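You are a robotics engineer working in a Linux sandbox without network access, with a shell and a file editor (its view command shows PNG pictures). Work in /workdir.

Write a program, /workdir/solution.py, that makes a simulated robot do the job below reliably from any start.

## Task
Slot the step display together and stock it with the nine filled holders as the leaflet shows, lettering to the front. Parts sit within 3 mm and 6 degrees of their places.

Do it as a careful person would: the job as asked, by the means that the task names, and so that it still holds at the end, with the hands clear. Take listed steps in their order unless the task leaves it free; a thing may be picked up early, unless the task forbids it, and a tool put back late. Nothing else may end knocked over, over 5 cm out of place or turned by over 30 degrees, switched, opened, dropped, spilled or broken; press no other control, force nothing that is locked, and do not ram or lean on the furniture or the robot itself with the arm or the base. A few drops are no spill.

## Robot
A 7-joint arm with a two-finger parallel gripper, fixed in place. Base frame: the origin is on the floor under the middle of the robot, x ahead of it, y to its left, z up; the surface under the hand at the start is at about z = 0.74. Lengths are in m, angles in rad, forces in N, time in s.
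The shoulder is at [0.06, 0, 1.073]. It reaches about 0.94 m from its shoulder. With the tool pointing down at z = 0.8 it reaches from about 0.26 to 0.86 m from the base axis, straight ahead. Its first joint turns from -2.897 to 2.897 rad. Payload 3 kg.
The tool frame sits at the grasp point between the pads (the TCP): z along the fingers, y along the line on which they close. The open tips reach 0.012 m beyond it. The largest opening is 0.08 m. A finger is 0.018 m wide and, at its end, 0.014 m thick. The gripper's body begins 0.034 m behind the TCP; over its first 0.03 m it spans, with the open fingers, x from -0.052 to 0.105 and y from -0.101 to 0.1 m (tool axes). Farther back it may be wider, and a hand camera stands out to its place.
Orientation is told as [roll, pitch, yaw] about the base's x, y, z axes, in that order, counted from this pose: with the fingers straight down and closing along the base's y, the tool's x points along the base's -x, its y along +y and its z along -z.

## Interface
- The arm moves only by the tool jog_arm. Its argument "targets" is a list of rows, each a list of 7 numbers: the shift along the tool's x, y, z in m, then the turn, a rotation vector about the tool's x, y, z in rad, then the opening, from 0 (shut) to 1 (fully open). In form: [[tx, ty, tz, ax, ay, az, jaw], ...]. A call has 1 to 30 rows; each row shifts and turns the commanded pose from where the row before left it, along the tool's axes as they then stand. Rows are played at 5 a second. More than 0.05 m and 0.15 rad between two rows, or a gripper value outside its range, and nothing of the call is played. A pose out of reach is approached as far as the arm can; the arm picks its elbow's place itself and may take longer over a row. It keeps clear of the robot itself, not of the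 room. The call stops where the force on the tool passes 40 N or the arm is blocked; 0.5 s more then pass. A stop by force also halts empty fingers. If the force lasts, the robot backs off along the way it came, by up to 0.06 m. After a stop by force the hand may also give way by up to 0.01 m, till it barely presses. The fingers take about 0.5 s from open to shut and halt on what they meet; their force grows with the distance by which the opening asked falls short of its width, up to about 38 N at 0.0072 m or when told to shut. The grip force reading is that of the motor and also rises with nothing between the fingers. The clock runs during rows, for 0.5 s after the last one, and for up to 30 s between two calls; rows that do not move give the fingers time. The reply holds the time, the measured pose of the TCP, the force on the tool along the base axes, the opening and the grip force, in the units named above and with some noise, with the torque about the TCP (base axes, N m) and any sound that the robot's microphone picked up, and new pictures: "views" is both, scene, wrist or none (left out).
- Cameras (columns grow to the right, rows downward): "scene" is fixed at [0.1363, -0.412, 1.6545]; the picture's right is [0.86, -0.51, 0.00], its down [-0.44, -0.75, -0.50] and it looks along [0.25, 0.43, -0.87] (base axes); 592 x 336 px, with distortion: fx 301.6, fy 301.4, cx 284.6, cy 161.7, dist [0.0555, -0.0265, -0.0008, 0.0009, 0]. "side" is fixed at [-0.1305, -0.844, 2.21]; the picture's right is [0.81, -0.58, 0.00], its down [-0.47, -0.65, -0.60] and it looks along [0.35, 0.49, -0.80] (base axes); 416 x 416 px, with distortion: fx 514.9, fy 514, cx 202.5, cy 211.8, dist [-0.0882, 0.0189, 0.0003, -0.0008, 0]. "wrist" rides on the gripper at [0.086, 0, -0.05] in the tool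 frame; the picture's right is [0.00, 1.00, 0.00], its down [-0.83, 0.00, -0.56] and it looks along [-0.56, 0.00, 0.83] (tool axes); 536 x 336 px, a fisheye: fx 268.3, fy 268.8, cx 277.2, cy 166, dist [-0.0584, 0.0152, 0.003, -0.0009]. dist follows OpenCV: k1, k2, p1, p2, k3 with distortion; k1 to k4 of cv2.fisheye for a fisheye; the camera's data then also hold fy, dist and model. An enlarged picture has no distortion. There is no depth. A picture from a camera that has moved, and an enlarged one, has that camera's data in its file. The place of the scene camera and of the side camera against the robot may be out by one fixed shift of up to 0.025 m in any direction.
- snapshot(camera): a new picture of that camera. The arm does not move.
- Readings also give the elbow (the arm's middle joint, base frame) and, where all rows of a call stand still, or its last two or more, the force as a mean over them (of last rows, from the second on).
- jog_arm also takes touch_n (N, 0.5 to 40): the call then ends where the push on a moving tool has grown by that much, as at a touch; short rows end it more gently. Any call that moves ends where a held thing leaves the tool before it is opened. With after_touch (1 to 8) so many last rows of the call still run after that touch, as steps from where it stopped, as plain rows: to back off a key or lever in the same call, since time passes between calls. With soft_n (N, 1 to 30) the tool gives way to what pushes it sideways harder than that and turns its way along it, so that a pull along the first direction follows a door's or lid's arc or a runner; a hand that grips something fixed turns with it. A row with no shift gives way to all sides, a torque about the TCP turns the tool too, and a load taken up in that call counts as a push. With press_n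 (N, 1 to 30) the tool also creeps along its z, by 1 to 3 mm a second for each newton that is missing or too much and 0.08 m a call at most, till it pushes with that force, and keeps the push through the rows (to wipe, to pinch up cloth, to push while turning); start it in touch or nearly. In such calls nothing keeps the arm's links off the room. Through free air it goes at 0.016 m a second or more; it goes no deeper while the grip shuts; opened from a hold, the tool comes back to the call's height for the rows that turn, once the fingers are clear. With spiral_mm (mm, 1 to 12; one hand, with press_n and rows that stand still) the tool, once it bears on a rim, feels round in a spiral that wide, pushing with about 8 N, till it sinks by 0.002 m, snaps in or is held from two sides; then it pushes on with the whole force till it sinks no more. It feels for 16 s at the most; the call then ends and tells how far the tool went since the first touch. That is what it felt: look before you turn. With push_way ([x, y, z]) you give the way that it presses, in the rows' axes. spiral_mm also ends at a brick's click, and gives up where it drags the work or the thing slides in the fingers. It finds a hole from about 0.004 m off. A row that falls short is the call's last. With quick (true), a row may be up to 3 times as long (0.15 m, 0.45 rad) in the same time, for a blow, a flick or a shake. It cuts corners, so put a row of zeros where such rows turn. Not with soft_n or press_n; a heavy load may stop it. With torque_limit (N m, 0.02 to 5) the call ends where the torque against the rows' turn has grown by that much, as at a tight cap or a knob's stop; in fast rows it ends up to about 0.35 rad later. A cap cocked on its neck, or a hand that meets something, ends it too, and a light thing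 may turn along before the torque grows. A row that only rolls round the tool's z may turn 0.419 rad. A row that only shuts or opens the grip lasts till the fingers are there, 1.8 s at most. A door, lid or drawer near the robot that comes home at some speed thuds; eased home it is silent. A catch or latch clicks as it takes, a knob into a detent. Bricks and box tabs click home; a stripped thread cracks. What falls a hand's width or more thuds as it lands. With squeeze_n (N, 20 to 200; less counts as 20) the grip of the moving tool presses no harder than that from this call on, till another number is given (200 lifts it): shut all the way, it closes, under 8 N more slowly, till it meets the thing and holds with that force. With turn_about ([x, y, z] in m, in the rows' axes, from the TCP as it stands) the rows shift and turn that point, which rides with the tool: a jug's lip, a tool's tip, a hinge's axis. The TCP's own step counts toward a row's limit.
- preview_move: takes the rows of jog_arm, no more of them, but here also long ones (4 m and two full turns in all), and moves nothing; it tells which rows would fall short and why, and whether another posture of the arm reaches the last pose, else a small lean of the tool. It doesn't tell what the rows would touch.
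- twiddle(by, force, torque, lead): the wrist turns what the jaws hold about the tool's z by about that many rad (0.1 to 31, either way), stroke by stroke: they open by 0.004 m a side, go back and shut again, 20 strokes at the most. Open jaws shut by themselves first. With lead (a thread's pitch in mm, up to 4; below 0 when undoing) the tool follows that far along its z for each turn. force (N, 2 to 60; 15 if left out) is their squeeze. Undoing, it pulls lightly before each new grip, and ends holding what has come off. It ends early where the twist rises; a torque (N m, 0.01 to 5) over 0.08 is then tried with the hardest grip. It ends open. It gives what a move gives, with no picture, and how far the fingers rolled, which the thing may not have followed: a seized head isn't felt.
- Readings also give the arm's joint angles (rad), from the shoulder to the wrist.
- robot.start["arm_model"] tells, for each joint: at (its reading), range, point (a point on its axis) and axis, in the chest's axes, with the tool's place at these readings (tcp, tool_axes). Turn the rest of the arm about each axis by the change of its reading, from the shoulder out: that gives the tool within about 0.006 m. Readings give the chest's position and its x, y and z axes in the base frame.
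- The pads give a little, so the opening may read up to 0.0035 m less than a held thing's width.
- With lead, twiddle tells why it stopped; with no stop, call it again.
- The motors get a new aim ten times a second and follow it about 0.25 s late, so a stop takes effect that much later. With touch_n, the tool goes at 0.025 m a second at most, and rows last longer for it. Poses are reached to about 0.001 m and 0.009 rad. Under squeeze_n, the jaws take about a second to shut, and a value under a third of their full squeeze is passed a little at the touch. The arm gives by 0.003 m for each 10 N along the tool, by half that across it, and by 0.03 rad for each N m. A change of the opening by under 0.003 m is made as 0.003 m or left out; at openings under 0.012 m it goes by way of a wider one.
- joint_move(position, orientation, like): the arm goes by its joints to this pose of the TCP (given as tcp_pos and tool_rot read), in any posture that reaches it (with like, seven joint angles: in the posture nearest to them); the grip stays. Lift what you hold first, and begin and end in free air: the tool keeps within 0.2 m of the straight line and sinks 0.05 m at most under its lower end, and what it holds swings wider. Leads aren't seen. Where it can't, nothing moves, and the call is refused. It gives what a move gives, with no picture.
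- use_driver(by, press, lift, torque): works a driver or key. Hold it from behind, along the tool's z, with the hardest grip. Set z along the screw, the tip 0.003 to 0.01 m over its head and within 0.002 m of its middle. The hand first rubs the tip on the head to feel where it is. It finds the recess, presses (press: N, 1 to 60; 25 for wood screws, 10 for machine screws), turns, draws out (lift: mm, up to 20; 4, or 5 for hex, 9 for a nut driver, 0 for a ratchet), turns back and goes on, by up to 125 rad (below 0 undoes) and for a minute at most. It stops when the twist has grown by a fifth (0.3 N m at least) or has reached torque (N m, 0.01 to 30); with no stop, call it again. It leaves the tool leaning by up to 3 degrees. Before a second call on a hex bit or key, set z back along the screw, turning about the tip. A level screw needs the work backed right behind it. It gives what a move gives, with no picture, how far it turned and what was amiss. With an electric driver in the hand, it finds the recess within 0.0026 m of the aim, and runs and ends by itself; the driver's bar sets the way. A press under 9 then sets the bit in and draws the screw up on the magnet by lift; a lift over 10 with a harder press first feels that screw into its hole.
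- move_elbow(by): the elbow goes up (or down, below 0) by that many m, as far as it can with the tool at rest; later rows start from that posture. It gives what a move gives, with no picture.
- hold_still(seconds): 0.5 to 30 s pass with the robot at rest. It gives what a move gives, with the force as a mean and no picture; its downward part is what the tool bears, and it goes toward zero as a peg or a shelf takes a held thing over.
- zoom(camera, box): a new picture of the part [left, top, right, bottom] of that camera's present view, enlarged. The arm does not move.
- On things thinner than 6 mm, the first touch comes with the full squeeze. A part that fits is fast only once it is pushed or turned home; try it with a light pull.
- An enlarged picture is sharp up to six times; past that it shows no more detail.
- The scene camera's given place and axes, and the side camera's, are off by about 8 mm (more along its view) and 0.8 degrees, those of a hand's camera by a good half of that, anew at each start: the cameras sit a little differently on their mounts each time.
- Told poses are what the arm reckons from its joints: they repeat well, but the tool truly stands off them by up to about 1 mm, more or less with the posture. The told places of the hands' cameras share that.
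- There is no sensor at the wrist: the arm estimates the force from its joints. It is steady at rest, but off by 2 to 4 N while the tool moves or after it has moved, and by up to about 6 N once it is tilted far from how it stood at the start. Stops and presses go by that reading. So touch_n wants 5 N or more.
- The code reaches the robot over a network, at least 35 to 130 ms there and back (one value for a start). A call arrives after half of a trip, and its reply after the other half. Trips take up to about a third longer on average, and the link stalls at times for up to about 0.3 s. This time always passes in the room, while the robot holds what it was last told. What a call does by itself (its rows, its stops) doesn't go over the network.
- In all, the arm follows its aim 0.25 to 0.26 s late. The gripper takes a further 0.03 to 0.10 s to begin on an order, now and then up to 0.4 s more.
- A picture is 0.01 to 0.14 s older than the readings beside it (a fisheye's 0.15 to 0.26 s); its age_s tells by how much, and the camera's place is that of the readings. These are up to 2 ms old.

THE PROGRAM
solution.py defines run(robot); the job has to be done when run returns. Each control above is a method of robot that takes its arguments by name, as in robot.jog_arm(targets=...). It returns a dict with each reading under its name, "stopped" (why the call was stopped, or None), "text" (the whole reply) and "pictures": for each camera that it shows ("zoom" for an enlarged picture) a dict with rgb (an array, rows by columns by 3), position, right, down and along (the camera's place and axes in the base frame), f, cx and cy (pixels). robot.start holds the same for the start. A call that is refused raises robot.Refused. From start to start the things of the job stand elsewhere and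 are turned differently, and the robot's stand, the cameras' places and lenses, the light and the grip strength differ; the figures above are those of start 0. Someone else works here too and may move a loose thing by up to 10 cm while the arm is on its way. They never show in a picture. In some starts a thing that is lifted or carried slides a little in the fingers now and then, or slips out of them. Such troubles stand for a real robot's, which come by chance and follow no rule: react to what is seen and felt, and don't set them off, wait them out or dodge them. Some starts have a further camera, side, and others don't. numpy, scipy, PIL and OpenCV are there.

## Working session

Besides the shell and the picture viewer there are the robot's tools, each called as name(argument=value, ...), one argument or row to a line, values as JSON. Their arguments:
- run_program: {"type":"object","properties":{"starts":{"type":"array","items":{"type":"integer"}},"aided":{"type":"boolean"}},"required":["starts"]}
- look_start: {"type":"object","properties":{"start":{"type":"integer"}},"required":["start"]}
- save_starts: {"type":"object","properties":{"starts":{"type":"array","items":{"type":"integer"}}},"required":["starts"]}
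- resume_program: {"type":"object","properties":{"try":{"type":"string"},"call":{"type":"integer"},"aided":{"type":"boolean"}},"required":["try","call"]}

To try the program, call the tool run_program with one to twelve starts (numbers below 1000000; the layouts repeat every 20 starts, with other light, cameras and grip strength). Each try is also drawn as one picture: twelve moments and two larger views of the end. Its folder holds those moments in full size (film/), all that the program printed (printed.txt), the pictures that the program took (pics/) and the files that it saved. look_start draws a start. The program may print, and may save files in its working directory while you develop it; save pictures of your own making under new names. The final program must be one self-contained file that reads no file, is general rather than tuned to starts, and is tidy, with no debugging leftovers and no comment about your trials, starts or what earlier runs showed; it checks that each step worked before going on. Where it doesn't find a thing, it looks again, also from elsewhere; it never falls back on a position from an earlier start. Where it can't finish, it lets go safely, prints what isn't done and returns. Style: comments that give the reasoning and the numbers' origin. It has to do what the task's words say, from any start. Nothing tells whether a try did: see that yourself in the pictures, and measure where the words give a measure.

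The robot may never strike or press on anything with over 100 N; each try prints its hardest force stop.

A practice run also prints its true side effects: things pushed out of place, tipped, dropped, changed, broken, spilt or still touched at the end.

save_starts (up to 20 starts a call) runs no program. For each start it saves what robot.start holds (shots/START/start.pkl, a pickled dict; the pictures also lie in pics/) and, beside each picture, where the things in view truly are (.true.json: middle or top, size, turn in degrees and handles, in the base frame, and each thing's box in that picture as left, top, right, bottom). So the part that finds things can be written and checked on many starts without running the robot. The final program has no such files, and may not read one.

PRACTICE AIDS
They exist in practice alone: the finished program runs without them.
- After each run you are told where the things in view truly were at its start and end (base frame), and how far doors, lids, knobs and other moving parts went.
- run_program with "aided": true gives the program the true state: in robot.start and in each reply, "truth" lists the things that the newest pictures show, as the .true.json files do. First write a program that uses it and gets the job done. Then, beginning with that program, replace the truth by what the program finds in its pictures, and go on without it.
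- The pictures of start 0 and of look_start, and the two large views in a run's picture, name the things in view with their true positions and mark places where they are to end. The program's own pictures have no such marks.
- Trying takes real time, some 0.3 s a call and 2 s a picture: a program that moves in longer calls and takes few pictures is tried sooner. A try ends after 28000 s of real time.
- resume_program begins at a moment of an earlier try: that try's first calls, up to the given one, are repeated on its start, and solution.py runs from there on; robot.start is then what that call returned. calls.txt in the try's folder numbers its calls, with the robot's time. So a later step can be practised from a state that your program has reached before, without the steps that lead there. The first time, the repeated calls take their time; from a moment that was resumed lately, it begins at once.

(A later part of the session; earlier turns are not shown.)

View /tmp/m.png

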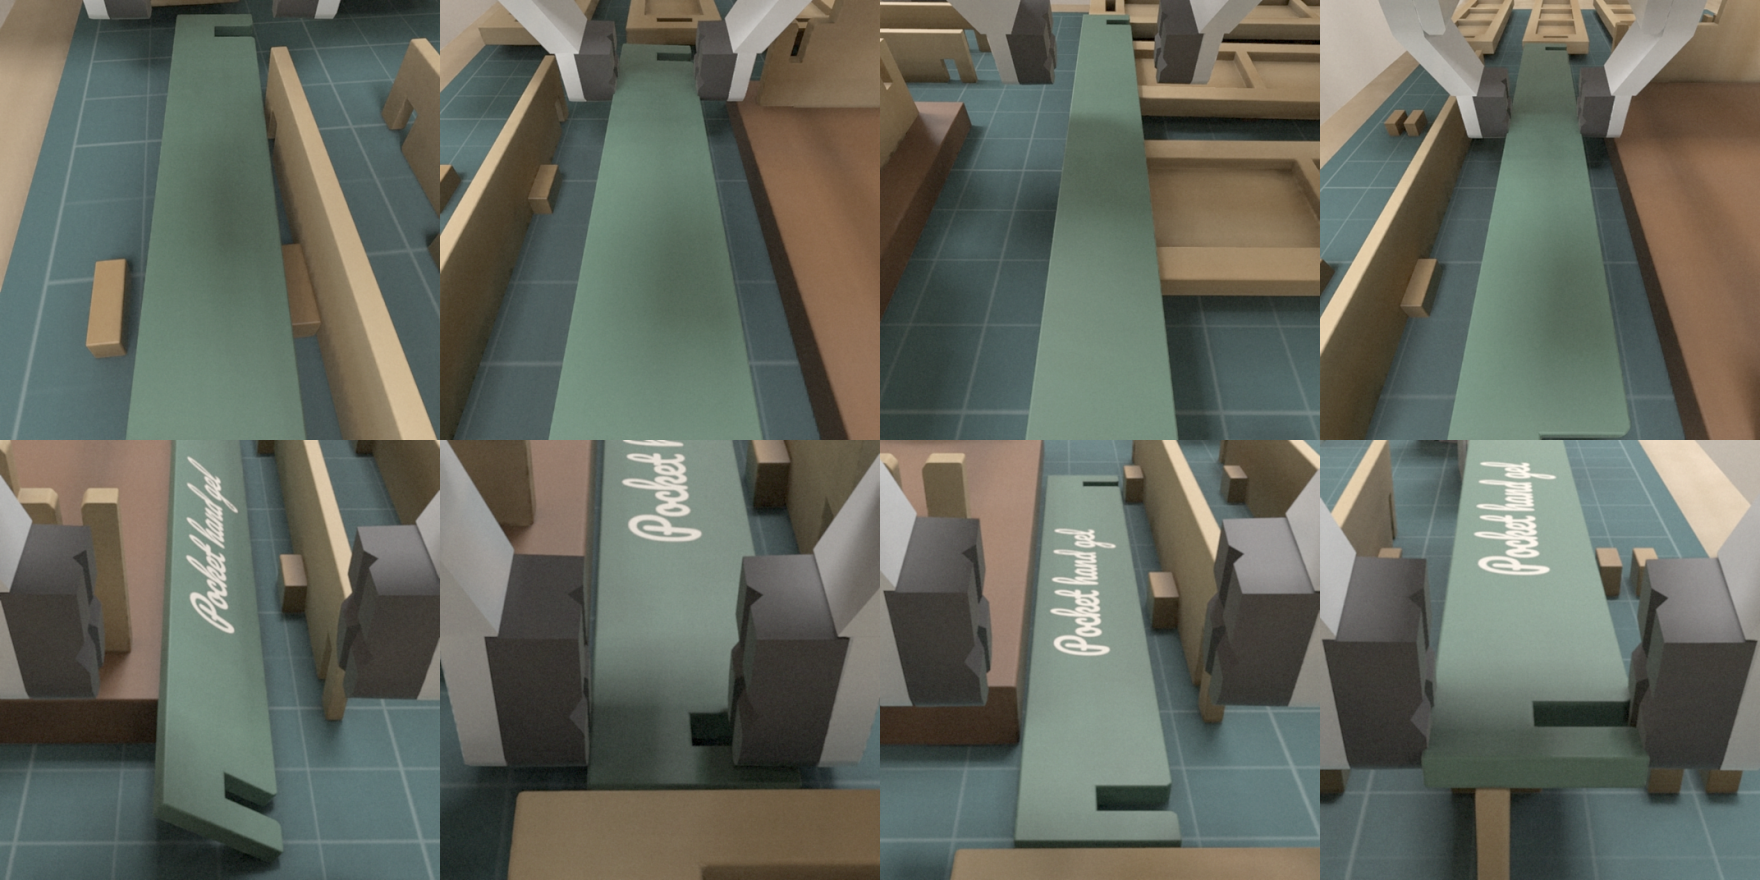

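```bash
cd /workdir && ls && wc -l src/* && cat dev/mk.sh && ls runs
```

```text
__pycache__
dev
pics
runs
shots
solution.py
src
src_v1
src_v2
src_v3
src_v4
start0
    68 src/a_basics.py
   236 src/b_shapes.py
    52 src/c_camera.py
   309 src/d_vision.py
   118 src/dd_fallen.py
   218 src/e_arm.py
   301 src/f_bench.py
   403 src/g_handling.py
   311 src/h_job.py
  2016 total
#!/bin/bash
# usage: mk.sh [dev suffix files]
cd /workdir; cat src/*.py "$@" > solution.py; python3 -m py_compile solution.py
002_start3
003_start3
004_start3
005_start3
006_start3
007_start3
008_start0
008_start1
008_start10
008_start13
008_start16
008_start17
008_start19
008_start3
008_start6
008_start8
009_start0
010_start0
011_start0
012_start0
013_start1
013_start3
013_start6
013_start8
014_start1
014_start11
014_start16
014_start2
014_start3
014_start4
014_start5
014_start6
014_start7
014_start8
015_start1
015_start11
015_start7
016_start103
016_start116
016_start1205
016_start52307
017_start10819
017_start11920
017_start2001
017_start3102
017_start4204
017_start5309
017_start6412
017_start7514
017_start8615
017_start9718
018_start1205
018_start4204
018_start5309
018_start7514
018_start9718
019_start0
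020_start1
020_start10
020_start13
020_start2
020_start4
020_start7
021_start1
021_start10
021_start13
021_start2
021_start4
021_start7
022_start0
022_start11
022_start12
022_start14
022_start15
022_start3
022_start5
022_start6
022_start8
022_start9
023_start15
023_start4204
023_start5309
023_start7514
023_start9718
024_start21000
024_start21101
024_start21202
024_start21303
024_start21404
024_start21505
024_start21606
024_start21707
024_start21808
024_start21909
024_start22010
024_start22111
025_start32
025_start33
025_start34
025_start35
025_start36
025_start37
025_start38
025_start39
025_start40
025_start41
025_start43
025_start45
026_start36
026_start46
026_start47
026_start48
026_start49
026_start50
026_start51
026_start52
026_start53
026_start55
026_start60
026_start61
027_start0
028_start2
029_start2
030_start62
030_start63
030_start64
030_start65
030_start66
030_start67
030_start68
030_start69
030_start70
030_start71
030_start72
030_start80
```

```bash
cd /workdir && cat src/g_handling.py
```

```text
# ---------------------------------------------------------------- handling

QUARTER = np.pi / 2
# The fingers open by this much more than they grip; by less where room is tight.
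SPARE, TIGHT = 12.0, 5.0
STEEPEST = 1.3          # a tool that leans further brings the wrist down to the table
# Rails travel this far to the left. One that slips then lands with an end standing out
# from the other rails and the base, where the fingers get round it, 10 short of the shelves.
RAIL_ASIDE = 48.0


class Handling:
    """How a kind of part is gripped and put in.

    grasps are tool poses in its frame and width is what the fingers close
    on. It goes in by depth, aimed within the tolerance, and at each of the
    offsets in turn where it doesn't go.
    """

    def __init__(self, grasps, width, depth, tolerance, offsets):
        self.grasps, self.width = grasps, width
        self.depth, self.tolerance, self.offsets = depth, tolerance, offsets


ACROSS = [(0, y) for y in (0, 0, 0.3, -0.3, 0, 0.55, -0.55, 0.2, -0.2, 0.8, -0.8, 1.1, -1.1)]
AROUND = [(0, 0)] * 2 + [(size * x, size * y) for size in (0.7, 1.4)
                         for x, y in ((0, 1), (0, -1), (1, 0), (-1, 0))]
# A panel is taken by its tall step and a rail by its top edge, with the camera
# looking along them; a shelf by the ribs either side of its middle pocket; a
# holder by its header. Slots have 0.35 of play a side and pockets 1, and the
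# tolerances keep a part's ends within that.
HANDLING = {
    PANEL: Handling([tool_pose((56, 0, 72), 0, pitch) for pitch in (0.15, 0.3, 0.0, 0.45)], 6, 8,
                    (0.4, 0.13, 1.0, 0.005, 0.005, 0.0016), ACROSS),
    RAIL: Handling([tool_pose((0, -side * 25, z), side * QUARTER, 0.25) for z in (-9, 3) for side in (1, -1)], 4, 26,
                   (0.3, 0.3, 1.0, 0.005, 0.006, 0.003), ACROSS),
    SHELF: Handling([tool_pose((0, 0, 8), 0)], 63, 8.5,
                    (0.35, 0.15, 1.0, 0.005, 0.008, 0.003), ACROSS),
    HOLDER: Handling([tool_pose((HEADER_X, 0, 112.5), side * QUARTER) for side in (1, -1)], 1, POCKET_DEPTH,
                     (0.3, 0.3, 1.0, 0.008, 0.008, 0.007), AROUND),
}
# Where a fallen part can be gripped: a point, the axis to close along and the width there.
HOLDS = {
    PANEL: [((56, 0, 74), 0, 56), ((56, 0, 84), 0, 56), ((20, 0, 25), 2, 66), ((-56, 0, 15.2), 2, 46.5),
            *(((x, 0, z), 1, 6) for x, z in ((56, 76), (0, 48), (74, 30), (0, 2), (-74, 15)))],
    RAIL: [((0, y, z), axis, width) for y in (0, 30, -30, 72, -72, 95, -95)
           for z, axis, width in ((-13, 0, 4), (-13, 2, 26), (-3, 0, 4))],
    SHELF: [((0, y, -4.5), 0, 54) for y in (0, 45, -45, 90, -90)] + [((x, 29, -4.5), 2, 9) for x in (-17, 17, -31, 31)],
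    HOLDER: [((0, 0, 55), 0, 33), ((HEADER_X, 0, 97), 0, 1), ((0, 0, 55), 1, 51), ((7, 0, 55), 1, 51),
             *(((x, y, 37), 2, HOLDER_BODY) for x, y in ((-5, 0), (0, 15), (0, -15)))],
}
# The ways in which a part is put down: upright, or else so that it can be stood up next.
ON_SIDE, ON_FACE = [(QUARTER, 0, 0), (-QUARTER, 0, 0)], [(0, QUARTER, 0), (0, -QUARTER, 0)]
LIES = {shape: [pose(turn=turn) for turn in [(0, 0, 0), *turns]] for shape, turns in
        ((PANEL, ON_SIDE), (RAIL, ON_FACE), (SHELF, ON_SIDE), (HOLDER, ON_SIDE + ON_FACE))}


def lean(tool):
    return np.arccos(np.clip(-tool[2, 2], -1, 1))


def underside(tool, width, spare=SPARE):
    """Points of the hand, shut on a width and opened. All but the fingers keep 6 in hand."""
    hand = np.vstack([hand_outline(width), hand_outline(width + spare)])
    return transform(tool, hand) - np.outer(hand[:, 2] <= -34, (0, 0, 6))


def rested(shape, lie, grip, width):
    """A held part's pose over the origin when let go in a lie, or None if the hand is in the way."""
    frame = lie @ pose(-shape.middle)
    frame = raised(frame, -transform(frame, shape.corners)[:, 2].min())
    tool = frame @ inverse(grip)
    if lean(tool) < STEEPEST and underside(tool, width)[:, 2].min() > -0.5:
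        return frame
    return None


class Handler(Bench):
    """Taking parts, seeing how they are held, and putting them down."""

    def __init__(self, robot):
        super().__init__(robot)
        self.width = 0.0        # of the held part, between the pads
        self.retry = 0          # setbacks since a part last went home

    def grasps(self, part, place, others):
        """The usual ways to take a part and bring it to a place, easiest first."""
        handling = HANDLING[part.shape]

        def effort(grasp):
            return max(strain(raised(frame @ grasp, lift)) for frame in (part.pose, place) for lift in (0, 60))

        return [grasp for grasp in sorted(handling.grasps, key=effort)
                if lean(tool := part.pose @ grasp) < 1 and abs(tool[2, 1]) < 0.6 and effort(grasp) < 1
                and underside(tool, handling.width)[:, 2].min() > self.floor + 0.8
                and all(hand_fits(tool, handling.width + spare, others, 1.5) for spare in (0, SPARE))
                and (part.shape is not RAIL or hand_fits(place @ grasp, handling.width + SPARE, others, 1.5))]

    def pick(self, part, grasp, width, spare=SPARE):
        arm, name = self.arm, part.shape.name
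        clear = np.clip(part.corners[:, 2].max() - (part.pose @ grasp)[2, 3], -8, 30) + 20
        above = backed_off(part.pose @ grasp, clear + 10)
        self.travel(above)
        arm.set_opening(width + spare)
        self.lower(above)
        picture = arm.look(part.corners)
        found = locate(part, [picture], self.parts, (6, 6, 0, 0, 0, 0.08), RESTING)
        note(" pick", found.support, difference(part.pose, found.pose) * U)  #D
        mistaken = (part.shape is HOLDER and part.tilt < 0.5
                    and read_holder(found, [picture], self.without(part))[0] != part.colour)
        if found.support < GLIMPSED + 0.04 or mistaken:
            self.lose(part)
            raise Setback(f"the {name} isn't where it was seen")
        part.pose = found.pose
        arm.align(backed_off(part.pose @ grasp, clear), (0.8, 0.5, 1, 0.01, 0.01, 0.007))
        arm.go(backed_off(arm.tool, (part.pose @ grasp - arm.tool)[2, 3]), step=4, touch_n=TOUCH_N)
        note(" down", difference(arm.tool, part.pose @ grasp) * U, arm.reply["force"])  #D
        if (arm.tool - part.pose @ grasp)[2, 3] > 2:
            self.lose(part)
            raise Setback(f"the fingers don't get round the {name}")
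        self.held, self.grip, self.width = part, inverse(arm.tool) @ part.pose, width
        arm.set_opening(0)
        note(" shut", arm.gap, arm.reply["finger_force"], arm.reply["force"])  #D
        if not self.holding():
            self.lose(self.let_go())
            raise Setback(f"the fingers have missed the {name}")

    def lift(self):
        """Lift the held part clear of the racks, and a rail from among the others also aside."""
        arm, others = self.arm, self.without(self.held)
        goal = raised(arm.tool, RACK_HEIGHT + 12)
        aside = pose(RAIL_ASIDE * self.mat[:3, 1]) @ goal
        load = inverse(self.mat) @ arm.tool @ self.grip
        if (self.held.shape is RAIL and abs(load[1, 1]) > 0.999 and abs(load[1, 3]) < 20
                and hand_fits(aside, self.width, others, 2)
                and Relief(others, self.floor, 4).gaps(transform(aside @ self.grip, RAIL.outline)).min() > 0):
            goal = aside
        arm.go(raised(arm.tool, 6), goal, step=14)

    def holding(self):
        """Empty fingers read 0; the thinnest thing, the very top of a header, reads 0.3."""
        return self.held is not None and self.arm.gap > 0.05

    def measure_grip(self, picture):
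        """See where the held part is: it may have slid or swung between the pads. Tells whether it shows."""
        shape, tool, others = self.held.shape, picture.tool, self.without(self.held)
        doubt = 2.7 if shape is RAIL else 1.0       # a rail is seen edge-on

        def fit(start):
            part = refine(Part(shape, start), [picture], others, tool, start, (0.5, 0.5, 0.5, 0.005, 0.006, 0.004))
            # A slide needs better proof than none; a swing or a slide towards the palm still better.
            change = difference(tool, part.pose @ inverse(self.grip))
            part.support -= (doubt * min(0.015 * norm(change[[0, 2]]), 0.03) + min(2 * abs(change[4]), 0.04)
                             + 0.006 * doubt ** 2 * max(-change[2] - 1, 0))
            return part

        found = unmoved = fit(tool @ self.grip)
        searches = [(0, (30, 0, 30, 0, 0, 0))]
        searches += [(swing, (12, 0, 12, 0, 0.08, 0)) for swing in sorted(np.linspace(-0.6, 0.6, 9), key=abs)]
        for swing, span in searches:
            if swing and found is unmoved and found.support > 0.65:
                break
            rough = locate(Part(shape, tool @ pose(turn=(0, swing, 0)) @ self.grip), [picture], others,
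                           span, (20, 0.5, 20, 0.005, 0.005 + span[4], 0.004), tool)
            # Along the line of sight one edge is easily taken for the next.
            sight = rough.middle - picture.pose[:3, 3]
            found = best([found, *(fit(pose(shift * sight / norm(sight)) @ rough.pose) for shift in range(-6, 7, 2))])
        note("  grip", found.support, difference(tool, found.pose @ inverse(self.grip)) * U, self.arm.gap, "MOVED" * bool((abs(difference(tool, found.pose @ inverse(self.grip)) * U) > [2, 2, 2, 20, 20, 20]).any()))  #D
        if found.support < SEEN - 0.03 * doubt:
            return False
        self.held.pose, self.grip = found.pose, inverse(tool) @ found.pose
        return True

    def load_picture(self, *points):
        if not self.holding():
            raise Setback(f"the {self.held.shape.name} has left the fingers")
        load = transform(self.arm.tool @ self.grip, self.held.shape.corners)
        return self.arm.look(np.vstack([load, *points]), margin=40 if points else 25)

    def look_at_load(self, *points):
        """A picture of the held part and the points; it updates the grip."""
        picture = self.load_picture(*points)
        if not self.measure_grip(picture):
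            raise Setback(f"the {self.held.shape.name} isn't held as it should be")
        return picture

    def let_go(self):
        """The fingers first open just enough for the part to settle between them."""
        arm, width = self.arm, max(self.arm.gap, self.width)
        for spare in (3, SPARE):
            arm.set_opening(width + spare)
        part, self.held = self.held, None
        part.pose = arm.tool @ self.grip
        return part

    def withdraw(self):
        self.arm.go(backed_off(self.arm.tool, 45), step=15)


class Hold:
    """A way to grip a fallen part, and the grip that it gives once the fingers have shut."""

    def __init__(self, part, tool, width, spare, grip):
        self.tool, self.width, self.spare, self.grip = tool, width, spare, grip
        self.via = [backed_off(tool, height) for height in (80, 0, 80)]
        # A rail that is taken flat, by its edges, is then levered up between the pads.
        self.levers = part.shape is RAIL and abs(grip[2, 0]) > 0.8
        upright = inverse(tool_pose((0, 0, -3), -np.sign(grip[0, 1]) * QUARTER))
        self.last = (upright, HANDLING[RAIL].width) if self.levers else (grip, width)
        self.stands = rested(part.shape, np.eye(4), *self.last) is not None


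class Rescuer(Handler):
    """Bringing fallen parts back to where they can be taken in the usual way."""

    def holds(self, part, others):
        """The ways to get the fingers round a part as it lies, the handiest first.

        Fingers that can't lean with the part close level, and so turn it
        level. After a setback the order is shuffled a little.
        """
        relief, random, found = Relief(others, self.floor, 2), np.random.default_rng(self.retry), []
        for (rank, (point, axis, width)), side in itertools.product(enumerate(HOLDS[part.shape]), (1, -1)):
            x, y, z = side * part.pose[:3, axis]
            if abs(z) > 0.72:
                continue
            frame, slope = pose(transform(part.pose, point), (0, 0, np.arctan2(-x, y))), np.arcsin(z)
            for turn, pitch in itertools.product([0, slope][:1 + (abs(z) > 0.02)], np.linspace(-1.2, 1.2, 17)):
                tool = frame @ pose(turn=(slope - turn, 0, 0)) @ tool_pose((0, 0, 0), 0, pitch)
                spare = min(TIGHT + round(abs(turn) * (30 if width < 10 else 10)), FULL_OPENING - width)
                lift = max(0.8 - relief.gaps(underside(tool, width, spare)).min(), 0)
                tool = backed_off(tool, lift)
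                # The pads' lowest corner has to get past the point.
                if lift > 12 * np.cos(pitch) + 9 * abs(np.sin(pitch)) - 0.5 or strain(raised(tool, 60)) > 0.9:
                    continue
                levelled = frame @ pose(turn=(-turn, 0, 0)) @ inverse(frame) @ part.pose
                hold = Hold(part, tool, width, spare, inverse(tool) @ levelled)
                effort = max(lean(tool), lean(inverse(hold.last[0]))) if hold.stands else lean(tool) + 3
                effort += 0.06 * rank + 2 * abs(turn) + 0.02 * lift + 0.3 * strain(tool)
                # A rail that is taken askew may snap flat between the pads.
                least = HANDLING[RAIL].width if part.shape is RAIL and turn else width
                found.append((effort + random.uniform(0, 0.7) * max(self.retry - 1, 0), least, hold))
        for _, least, hold in sorted(found, key=lambda entry: entry[0]):
            if hand_fits(hold.tool, least, others, 0) and all(
                    hand_fits(backed_off(hold.tool, height), hold.width + hold.spare, [part, *others], 0.4)
                    for height in (0, 12, 30)):
                yield hold

    def blockers(self, part, movable):
        """The fewest parts that have to give way for the hand to get at a part, each with the room to leave free."""
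        reliefs, options = {other: Relief([other], self.floor, 4) for other in movable}, []
        for hold in itertools.islice(self.holds(part, self.without(part, *movable)), 30):
            hand = underside(hold.tool, hold.width, hold.spare)
            room = Part(ELBOW_ROOM, pose(hold.tool[:3, 3], (0, 0, heading(self.mat))))
            if found := [(other, room) for other, relief in reliefs.items() if relief.gaps(hand).min() < 0]:
                options.append((2 * (not hold.stands) + len(found), found))
        return min(options, key=lambda option: option[0], default=(0, []))[1]

    def free_places(self, part, frame, grip, width, others, highest):
        """Poses on the mat, nearest first, where a part would rest firmly, with room for the hand."""
        shape = part.shape
        exact, widened = Relief(others, self.floor), Relief(others, self.floor, 6)
        size = np.ptp(transform(frame, shape.corners), axis=0)
        # What lies or falls flat may bridge battens; something tall needs level ground all round.
        flat = size[2] < size[:2].min() / 4 or abs(frame[2, :3]).max() < 0.99
        needed, border = (0.01, 0) if flat else (1.0, 5)
        quadrant = np.array(list(itertools.product(*(np.linspace(min(5, side / 4), side / 2 + border, int(side / 8) + 2)
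                                                     for side in size[:2]), [0])))
        sole = quadrant * np.array([(1, 1, 0), (1, -1, 0), (-1, 1, 0), (-1, -1, 0)])[:, None]
        places = []
        for yaw in heading(self.mat) + np.arange(12) * np.pi / 6:
            turn, spots = pose(turn=(0, 0, yaw)), self.mat_grid(9, 0).reshape(-1, 3)
            feet = spots[:, None, None] + transform(turn, sole)
            spots[:, 2] = -widened.gaps(feet).min(axis=(1, 2))
            borne = (exact.gaps(feet) + spots[:, 2, None, None] < 0.6).mean(axis=2).min(axis=1)
            spots = spots[(borne >= needed) & self.on_mat(feet, 8).all(axis=(1, 2)) & (spots[:, 2] < highest)]
            hand = underside(turn @ frame @ inverse(grip), width)
            hand[:, 2] = np.maximum(hand[:, 2], 0.5)
            places += [pose(spot) @ turn @ frame for spot in spots[widened.gaps(spots[:, None] + hand).min(axis=1) > 0]]
        # Should it fall over again, it is better off in the open.
        roomy, start = Relief(others, self.floor, 30), part.corners

        def effort(place):
            corners = transform(place, shape.corners)
            crowded = roomy.gaps(transform(place, shape.outline[::8])).min() < -1
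            return norm(corners - start).mean() + 2 * place[2, 3] + 100 * crowded - 60 * self.on_mat(corners, 40).all()

        return sorted(places, key=effort)

    def resting_place(self, part, grip, width, room, via=()):
        """Where to put a part down so that it can be taken on from there, or None.

        A plate that is held on edge, and can't be stood up, is let go
        leaning so that it falls flat. A panel doesn't stay standing when
        the pads leave its edges.
        """
        shape, (highest, obstacles) = part.shape, room
        others, lies = [*self.without(part), *obstacles], LIES[shape][shape is PANEL and width > 10:]
        tipped = max((tool_pose((0, 0, 0), 0, 0, roll) @ pose(-grip[:3, 3]) @ grip for roll in (0.4, -0.4)),
                     key=lambda lie: lie[2, 2])
        for lie in lies + [tipped] * (width < 10):
            frame = rested(shape, lie, grip, width)
            places = [] if frame is None else self.free_places(part, frame, grip, width, others, highest)
            places = (Part(shape, place) for place in places if strain(raised(place @ inverse(grip), 30)) < 0.3)
            for there in itertools.islice(distinct(places, 45), 25):
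                if there.tilt < 0.05:
                    usable = self.grasps(there, there.pose, others)
                else:
                    usable = lie is tipped or any(hold.stands for hold in itertools.islice(self.holds(there, others), 3))
                tool = there.pose @ inverse(grip)
                if usable and self.arm.reaches(*via, raised(tool, 80), tool):
                    return there.pose
        return None

    def lay_on_rack(self):
        """Lay the held rail flat on an empty rack, with its notched edge standing out by 10.

        Returns the frame of the rack's edge, x pointing outwards.
        """
        others = self.without(self.held)
        racks = sorted((part for part in others if part.shape is RACKS[RAIL]),
                       key=lambda rack: norm(rack.middle - self.mat[:3, 3]))
        for rack, side, face in itertools.product(racks, *[(np.eye(4), HALF_TURN)] * 2):
            edge = rack.pose @ side @ pose(rack.shape.corners[-1] * (1, 0, 1))
            tool = edge @ pose((10 - 26, 0, 2), (0, -QUARTER, 0)) @ face @ inverse(self.grip)
            if (lean(tool) < 1 and strain(raised(tool, 40)) < 0.9 and hand_fits(tool, 32, others, 0.5)
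                    and self.arm.reaches(raised(tool, 40), tool)):
                self.carry(raised(tool, 10))
                self.lower(raised(tool, 10))
                self.arm.align(raised(tool, 10), (2, 0.4, 1, 0.01, 0.01, 0.006))
                self.arm.rise((tool - self.arm.tool)[2, 3], step=3, touch_n=TOUCH_N)
                note(" laid", difference(tool, self.arm.tool) * U)  #D
                return edge
        raise Setback("there is no free rack on which to stand the rail up")

    def lever_up(self, grip, width):
        """Stand up a rail that is held flat, and end with this grip on it.

        One finger tip, 7 from the rack, presses the rail's free edge down to
        2 under the rack's top. The rail rises by 53 degrees between the
        pads, which then shut on it while that tip closes in on the rack.
        They let it settle on the mat, and take it again 5 higher up.
        """
        arm, edge = self.arm, self.lay_on_rack()
        yaw = heading(arm.tool)

        def tip_at(out, up):
            return tool_pose(transform(edge, (out - arm.opening / 2, 0, up + 12)), yaw)

        arm.set_opening(30)
        arm.rise(14, step=7)
        arm.align(tip_at(7, 8), (2, 0.4, 1, 0.01, 0.01, 0.01))
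        arm.rise((tip_at(7, -2) - arm.tool)[2, 3], step=1.5, touch_n=TOUCH_N)
        arm.glance()  #D
        for arm.opening, out in zip(np.linspace(26, 10, 5), np.linspace(7, 6.5, 5)):
            arm.go(tip_at(out, -2))
        arm.opening = 0
        arm.go(tip_at(2.5, -2), rest=3)
        arm.set_opening(width + 3)
        arm.rise(5, step=5)
        arm.set_opening(0)
        self.grip, self.width = grip, width
        arm.glance()  #D
        note(" levered", arm.gap, arm.reply["force"])  #D
        self.lift()
        self.look_at_load()

    def put_down(self, room):
        """Put the held part on free ground or, failing that, on whatever is under it."""
        arm, part = self.arm, self.held
        seen = self.measure_grip(self.load_picture())
        place = self.resting_place(part, self.grip, self.width, room)
        if place is not None:
            self.carry(place @ inverse(self.grip))
            seen = self.measure_grip(self.load_picture()) or seen
        # The finger tips stop short of the ground; a part that doesn't show goes down by touch.
        depth = Relief(self.without(part), self.floor).gaps(underside(arm.tool, self.width)).min() - 0.5
        if place is not None and seen:
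            goal = place @ inverse(self.grip)
            goal = at_height(goal, max(goal[2, 3] - 1, arm.tool[2, 3] - depth))
            if not arm.go(raised(goal, 8), step=5, touch_n=TOUCH_N):
                arm.align(raised(goal, 8), (2, 2, 2, 0.015, 0.015, 0.015))
            depth = (arm.tool - goal)[2, 3]
        arm.rise(-depth, step=3, touch_n=TOUCH_N)
        note(" set down", seen, None if place is None else difference(place, arm.tool @ self.grip) * U, arm.reply["force"])  #D
        self.lose(self.let_go())
        self.withdraw()

    def take_up(self, part, hold):
        arm, steep = self.arm, np.sign(part.pose[2, 2])
        grasp = inverse(part.pose) @ hold.tool
        self.pick(part, grasp, hold.width, hold.spare)
        self.grip = self.grip @ grasp @ hold.grip
        arm.rise(14, step=7)
        if part.shape is RAIL and arm.gap < 10 < hold.width:
            # It has snapped flat between the pads, its higher edge to the palm.
            grips = [self.grip @ pose(RAIL.middle, turn) @ pose(-RAIL.middle) for turn in ON_FACE]
            self.grip, self.width = min(grips, key=lambda grip: steep * grip[2, 2]), HANDLING[RAIL].width
            self.look_at_load()
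        elif hold.levers:
            self.lever_up(*hold.last)
```

```bash
cd /workdir && cat src/h_job.py
```

```text
# --------------------------------------------------------------------- job


class Seat:
    """A place in the display, in the base's frame, and what belongs there."""

    def __init__(self, name, shape, colour, position):
        self.name, self.shape, self.colour, self.pose = name, shape, colour, pose(position)

    def hover(self, grip):
        """Where, from the seat, the part is held for a picture of both.

        A panel would hide its own slot, so it is held beside it, away from
        the camera. A shelf keeps off the next step, which is 1 behind it.
        """
        camera_side = np.sign((inverse(grip) @ MOUNT)[1, 3] + 0.2 * self.pose[1, 3])
        return pose((-8 * (self.shape is SHELF), -14 * camera_side * (self.shape is PANEL),
                     HANDLING[self.shape].depth + 10))

    def takes(self, part):
        return part.shape is self.shape and part.colour == self.colour


def leaflet_steps():
    """The leaflet's steps after the first, which is the base as it lies."""
    tiers = list(zip(("front", "middle", "back"), STEP_X, STEP_Z))
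    panels = [Seat(f"{side} side panel", PANEL, "plain", (0, y, 0))
              for side, y in (("right", -PANEL_Y), ("left", PANEL_Y))]
    # Rails go in from the front, so that the palm never hangs over a higher one.
    rails = [Seat(f"{tier} rail", RAIL, colour, (x + NOTCH_X, 0, z))
             for (tier, x, z), colour in zip(tiers, ("green", "plain", "plain"))]
    # So do the shelves: one that slips then lands on another, not on the bare steps.
    shelves = [Seat(f"{tier} shelf", SHELF, "plain", (x, 0, z + SHELF_THICKNESS)) for tier, x, z in tiers]
    rows = [[Seat(f"{colour} holder ({tier} {side})", HOLDER, colour, (x, y, z + SHELF_THICKNESS - POCKET_DEPTH))
             for side, y in zip(("right", "centre", "left"), POCKET_Y)]
            for (tier, x, z), colour in zip(tiers[::-1], ("yellow", "blue", "pink"))]
    return [panels, rails, shelves, *rows]


class Job(Rescuer):
    def __init__(self, robot):
        super().__init__(robot)
        self.steps = leaflet_steps()
        self.most = 0           # parts that have been home at one time

    def free_seats(self):
        """For each of the leaflet's unfinished steps, the seats still to fill."""
        filled = [part.seat for part in self.seated]
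        return [seats for step in self.steps if (seats := [seat for seat in step if seat not in filled])]

    def seats_for(self, part):
        """The seats into which a part may go now."""
        return [seat for seat in self.free_seats()[0] if seat.takes(part)]

    def to_come(self):
        """The parts that the display still lacks, as they will stand."""
        return [Part(seat.shape, self.base.pose @ seat.pose) for seats in self.free_seats() for seat in seats]

    def measure_seat(self, seat, picture):
        """The seat's pose, from the parts that it is cut into.

        Seat and held part are measured in one picture, so that the errors of
        the arm and of the camera's mount cancel.
        """
        if seat.shape is HOLDER:
            members = [part for part in self.seated if part.shape is SHELF and part.seat.pose[0, 3] == seat.pose[0, 3]]
        else:
            members = [part for part in self.seated if part.shape is PANEL and seat.shape is not PANEL]
            members += [self.base] * (seat.shape is not SHELF)
        found = self.fit_display(members, [picture], (3, 3, 0, 0, 0, 0), (1, 1, 0.3, 0.002, 0.002, 0.003),
                                 self.base.pose @ seat.pose)
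        note("  seat", found.support, difference(self.base.pose @ seat.pose, found.pose @ seat.pose) * U)  #D
        if found.support < GLIMPSED:
            raise Setback(f"the place of the {seat.name} isn't seen clearly")
        return found.pose @ seat.pose

    def sink(self, place, offset):
        """One try at lowering the held part into a place. Tells whether it got there.

        The margins grow with the depth: a rail's height in the fingers is the least sure.
        """
        arm, handling = self.arm, HANDLING[self.held.shape]
        depth = handling.depth
        arm.align(place @ pose((*offset, depth + 2.5)), handling.tolerance, self.grip)
        arm.rise((place - arm.tool @ self.grip)[2, 3] - max(0.7, 0.14 * depth - 0.5), step=1.5, touch_n=TOUCH_N)
        note(" sink", offset, difference(place, arm.tool @ self.grip) * U, arm.reply["force"])  #D
        if (arm.tool @ self.grip - place)[2, 3] < max(2.5, 0.27 * depth):
            # Caught at one end, a part would have given way in the fingers.
            self.look_at_load(place[:3, 3])
            proud = transform(inverse(place), self.held.corners) - self.held.shape.corners
            note("  proud", proud[:, 2].min(), proud[:, 2].max())  #D
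            if proud[:, 2].max() < min(0.45 * depth + 0.5, 8):
                return True
        arm.rise((place - arm.tool @ self.grip)[2, 3] + depth + 6, step=6)
        return False

    def insert(self, seat):
        handling, hover, nominal = HANDLING[seat.shape], seat.hover(self.grip), self.grip
        # A holder comes in low, from the front and from its free side.
        beside = [np.sign(seat.pose[1, 3] - part.seat.pose[1, 3]) for part in self.seated
                  if seat.takes(part) and abs(seat.pose[1, 3] - part.seat.pose[1, 3]) < 60]
        entry = pose({HOLDER: (-8, 12 * sum(beside), 0), RAIL: (0, RAIL_ASIDE, 0)}.get(seat.shape, (0, 0, 0))) @ hover
        self.carry(self.base.pose @ seat.pose @ entry @ inverse(self.grip))
        before = self.base.pose @ inverse(self.grip)
        if not self.follow_display([self.look_at_load(self.base.corners)]):
            raise Setback("the display isn't where it was")
        place = self.base.pose @ seat.pose
        if norm(difference(nominal, self.grip)[3:]) > 0.25:
            raise Setback(f"the {seat.shape.name} has swung in the fingers")
        if abs(difference(before, self.base.pose @ inverse(self.grip))).max() > 2:
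            self.carry(place @ entry @ inverse(self.grip))
        for offset in handling.offsets:
            self.lower(place @ hover @ inverse(self.grip))
            place = self.measure_seat(seat, self.look_at_load(transform(place, seat.shape.corners)))
            if self.sink(place, offset):
                break
        else:
            raise Setback(f"the {seat.name} doesn't go in")
        part = self.let_go()
        part.pose, part.seat = self.base.pose @ seat.pose, seat
        self.withdraw()
        if not self.sits(part, [self.arm.look(part.corners)], place):
            self.lose(part)
            raise Setback(f"the {seat.name} doesn't seem to sit in its place")

    def sits(self, part, pictures, place):
        """Whether a part shows in its place, and no pose well beside that fits clearly better."""
        others = self.without(part)
        home = locate(Part(part.shape, place), pictures, others, (1.6, 1.6, 0, 0, 0, 0), (1, 1, 0.4, 0.004, 0.004, 0.03))
        found = locate(home, pictures, others, (4, 4, 8, 0, 0, 0), (3, 3, 3, 0.05, 0.05, 0.05))
        astray = norm(found.corners - home.corners).max() > 6 and found.support > home.support + 0.1
        note(" placed", part.shape.name, home.support, found.support, difference(place, home.pose) * U, norm(found.corners - home.corners).max())  #D
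        return home.support > GLIMPSED and not astray

    def inspect(self):
        """Check from two sides that the parts which nothing holds down still sit in their places."""
        target = transform(self.base.pose, (0, 0, 90))
        pictures = [self.view(target, 140, 270, heading(self.base.pose) + yaw, 0.1) for yaw in (0.9, -0.9)]
        self.follow_display(pictures)
        kinds = [step[0].shape for step in self.steps if any(part.seat in step for part in self.seated)]
        for part in self.seated:
            # A fallen part may hide one that is in its place.
            shown = sum(len(visible_edges(picture, part, self.parts)[0]) for picture in pictures)
            if part.shape is kinds[-1] and shown > 60 and not self.sits(part, pictures, part.pose):
                self.lose(part)

    def find_lost(self):
        """Look for each lost part where it was last seen, and then all round that."""
        while self.lost:
            last = self.lost[0]
            hints = [self.base.pose @ seat.pose for seat in self.free_seats()[0] if seat.shape is last.shape]
            for spot in [last.middle, *ring(last.middle, 190)[self.retry % 2::2]]:
                part = self.search(last, hints, spot, 0.35 * (self.retry % 3 - 1))
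                if part.support > SEEN:
                    break
            else:
                self.lost.append(self.lost.pop(0))
                raise Setback(f"a {last.shape.name} is nowhere to be seen")
            self.lost.pop(0)
            for seat in itertools.chain(*self.free_seats()):
                place = self.base.pose @ seat.pose
                if seat.takes(part) and norm(part.corners - transform(place, seat.shape.corners)).max() < 2.5:
                    part.pose, part.seat = place, seat
            self.parts.append(part)

    def take_stock(self):
        if self.mat is None:
            self.find_mat()
        pictures = self.overview(max(self.retry - 1, 0))
        if self.base is None or not (self.follow_display(pictures) or self.loose or self.seated):
            self.find_base(pictures)
        known = self.loose
        self.find_lost()
        # What has fallen may have pushed other parts, or knocked them over.
        for part in known:
            found = locate(part, pictures, self.parts, (6, 6, 0, 0, 0, 0.06), RESTING)
            note("  still", part.shape.name, found.support, norm(found.corners - part.corners).max())  #D
            if found.support < GLIMPSED:
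                self.lose(part)
            else:
                part.pose = found.pose
        if self.seated:
            self.inspect()
        self.find_lost()
        self.survey(pictures)

    def astray(self, part):
        """Whether a loose part lies tipped, or on another, or where the stocked display would shut it in."""
        if part.tilt > 0.05 or any(overlapping(part, other) and other.middle[2] < part.middle[2]
                                   for other in [self.base, *self.loose]):
            return True
        stocking = self.free_seats()[0][0].shape is HOLDER
        return stocking and not self.grasps(part, part.pose, self.without(part) + self.to_come())

    def room_for(self, part):
        """How high a part may be put down and what it must keep clear of: the next to go in may lie anywhere."""
        if part.shape is not HOLDER and self.seats_for(part):
            return self.floor + 20, []
        return self.floor + RACK_HEIGHT + 1, self.to_come()

    def rescue(self, part, keep_clear=()):
        """Bring a part that lies astray one move nearer to its place. Tells whether a way was found."""
        arm, others, (highest, obstacles) = self.arm, self.without(part), self.room_for(part)
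        room = highest, [*obstacles, *keep_clear]
        if part.colour == "green":
            self.face_lettering_forward(part)
        holds = list(itertools.islice(self.holds(part, others), 80))
        # Panels and rails don't stand well alone, so they go straight in if the hand has room there.
        for hold, seat in itertools.product(holds, self.seats_for(part)[:{PANEL: 2, RAIL: 1}.get(part.shape, 0)]):
            grip, width = hold.last
            tools = [self.base.pose @ seat.pose @ place @ inverse(grip) for place in (np.eye(4), seat.hover(grip))]
            if (hold.stands and strain(raised(tools[0], 40)) < 0.9
                    and all(hand_fits(tool, width + SPARE, others, 2) for tool in tools)
                    and arm.reaches(*hold.via, raised(tools[0], 60), tools[0])):
                note("== RESCUE to", seat.name, hold.width, lean(hold.tool), lean(tools[0]))  #D
                self.take_up(part, hold)
                self.insert(seat)
                return True
        for hold in itertools.islice((hold for hold in holds if arm.reaches(*hold.via)), 12):
            if self.resting_place(part, *hold.last, room, hold.via) is not None:
                note("== RESCUE", part.shape.name, hold.width, hold.stands, lean(hold.tool), hold.tool[2, 1], inverse(hold.grip)[:3, 3])  #D
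                self.take_up(part, hold)
                self.put_down(room)
                return True
        note("!! no rescue", part.shape.name, len(holds))  #D
        movable = [other for other in self.loose if other is not part and not self.seats_for(other)]
        return not keep_clear and any(self.rescue(other, [room]) for other, room in self.blockers(part, movable))

    def advance(self, seats):
        """Put one part into one of the seats, or first clear up a part that lies astray."""
        shape = seats[0].shape
        # The nearest go first and so make room; but the right slot is the
        # easier to reach, so it gets the panel that is harder to.
        wanted = sorted(filter(seats[0].takes, self.loose),
                        key=lambda part: norm(part.middle - self.base.middle), reverse=shape is PANEL)
        for parts in (sorted(filter(self.astray, self.loose), key=lambda part: -part.middle[2]), wanted):
            for part in filter(seats[0].takes, parts):
                place = self.base.pose @ seats[0].pose
                if part.colour == "green" and self.grasps(part, part.pose, self.without(part)):
                    self.face_lettering_forward(part)
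                if shape is SHELF and not self.grasps(part, place, self.without(part)):
                    part.pose = part.pose @ HALF_TURN
                for grasp in self.grasps(part, place, self.without(part)):
                    way = [backed_off(part.pose @ grasp, height) for height in (80, 0)]
                    if (self.retry or part.tilt > 0.05) and not self.arm.reaches(*way):
                        continue
                    # A row of holders fills towards the camera, which so sees the free pocket.
                    seat = seats[-1 if shape is HOLDER and (grasp @ MOUNT)[1, 3] < 0 else 0]
                    note("==", seat.name, self.arm.reply["time_s"])  #D
                    self.pick(part, grasp, HANDLING[shape].width)
                    self.look_at_load()
                    self.lift()
                    return self.insert(seat)
            if any(map(self.rescue, parts)):
                return self.find_lost()
        if seats[0].colour != seats[-1].colour:
            # A name board that has fallen between the other rails goes in after them.
            return self.advance(seats[1:])
        raise Setback(f"no part for the {seats[0].name} is in sight and in reach")

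    def build(self):
        while steps := self.free_seats():
            count = len(self.seated)
            # Each part that lies astray may take two moves to clear up.
            for _ in range(14):
                self.advance(steps[0])
                if len(self.seated) > count:
                    break
            else:
                raise Setback(f"the {steps[0][0].name} can't be brought upright")
            if len(self.seated) > self.most:
                self.retry, self.most = 0, len(self.seated)
        self.inspect()
        if self.lost:
            raise Setback("a holder has left its place")

    def free_hand(self):
        """After a setback: put down what is still held, note where a part has fallen, and draw back."""
        arm = self.arm
        if self.holding() and (arm.wound_up or "out of reach" in arm.reply["text"] and self.retry > 1):
            self.draw_back()
        arm.settle()
        if self.holding():
            self.put_down(self.room_for(self.held))
        elif self.held:
            part, self.held = self.held, None
            part.pose = arm.tool @ self.grip
            self.lose(part)
        self.draw_back()

    def work(self):
        """Go on until it is done, or until six tries in a row have brought no further part home."""
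        while self.retry < 9:
            try:
                if self.retry:
                    self.free_hand()
                if self.retry < 7:
                    self.take_stock()
                    self.build()
                return
            except (Setback, self.robot.Refused) as reason:
                print("Setback:", reason)
                note("!! SETBACK", reason)  #D
                self.retry += 1


def run(robot):
    job = Job(robot)
    job.work()
    undone = [seat.name for seats in job.free_seats() for seat in seats]
    print("Not done: " + ", ".join(undone) if undone else "Done.")
```

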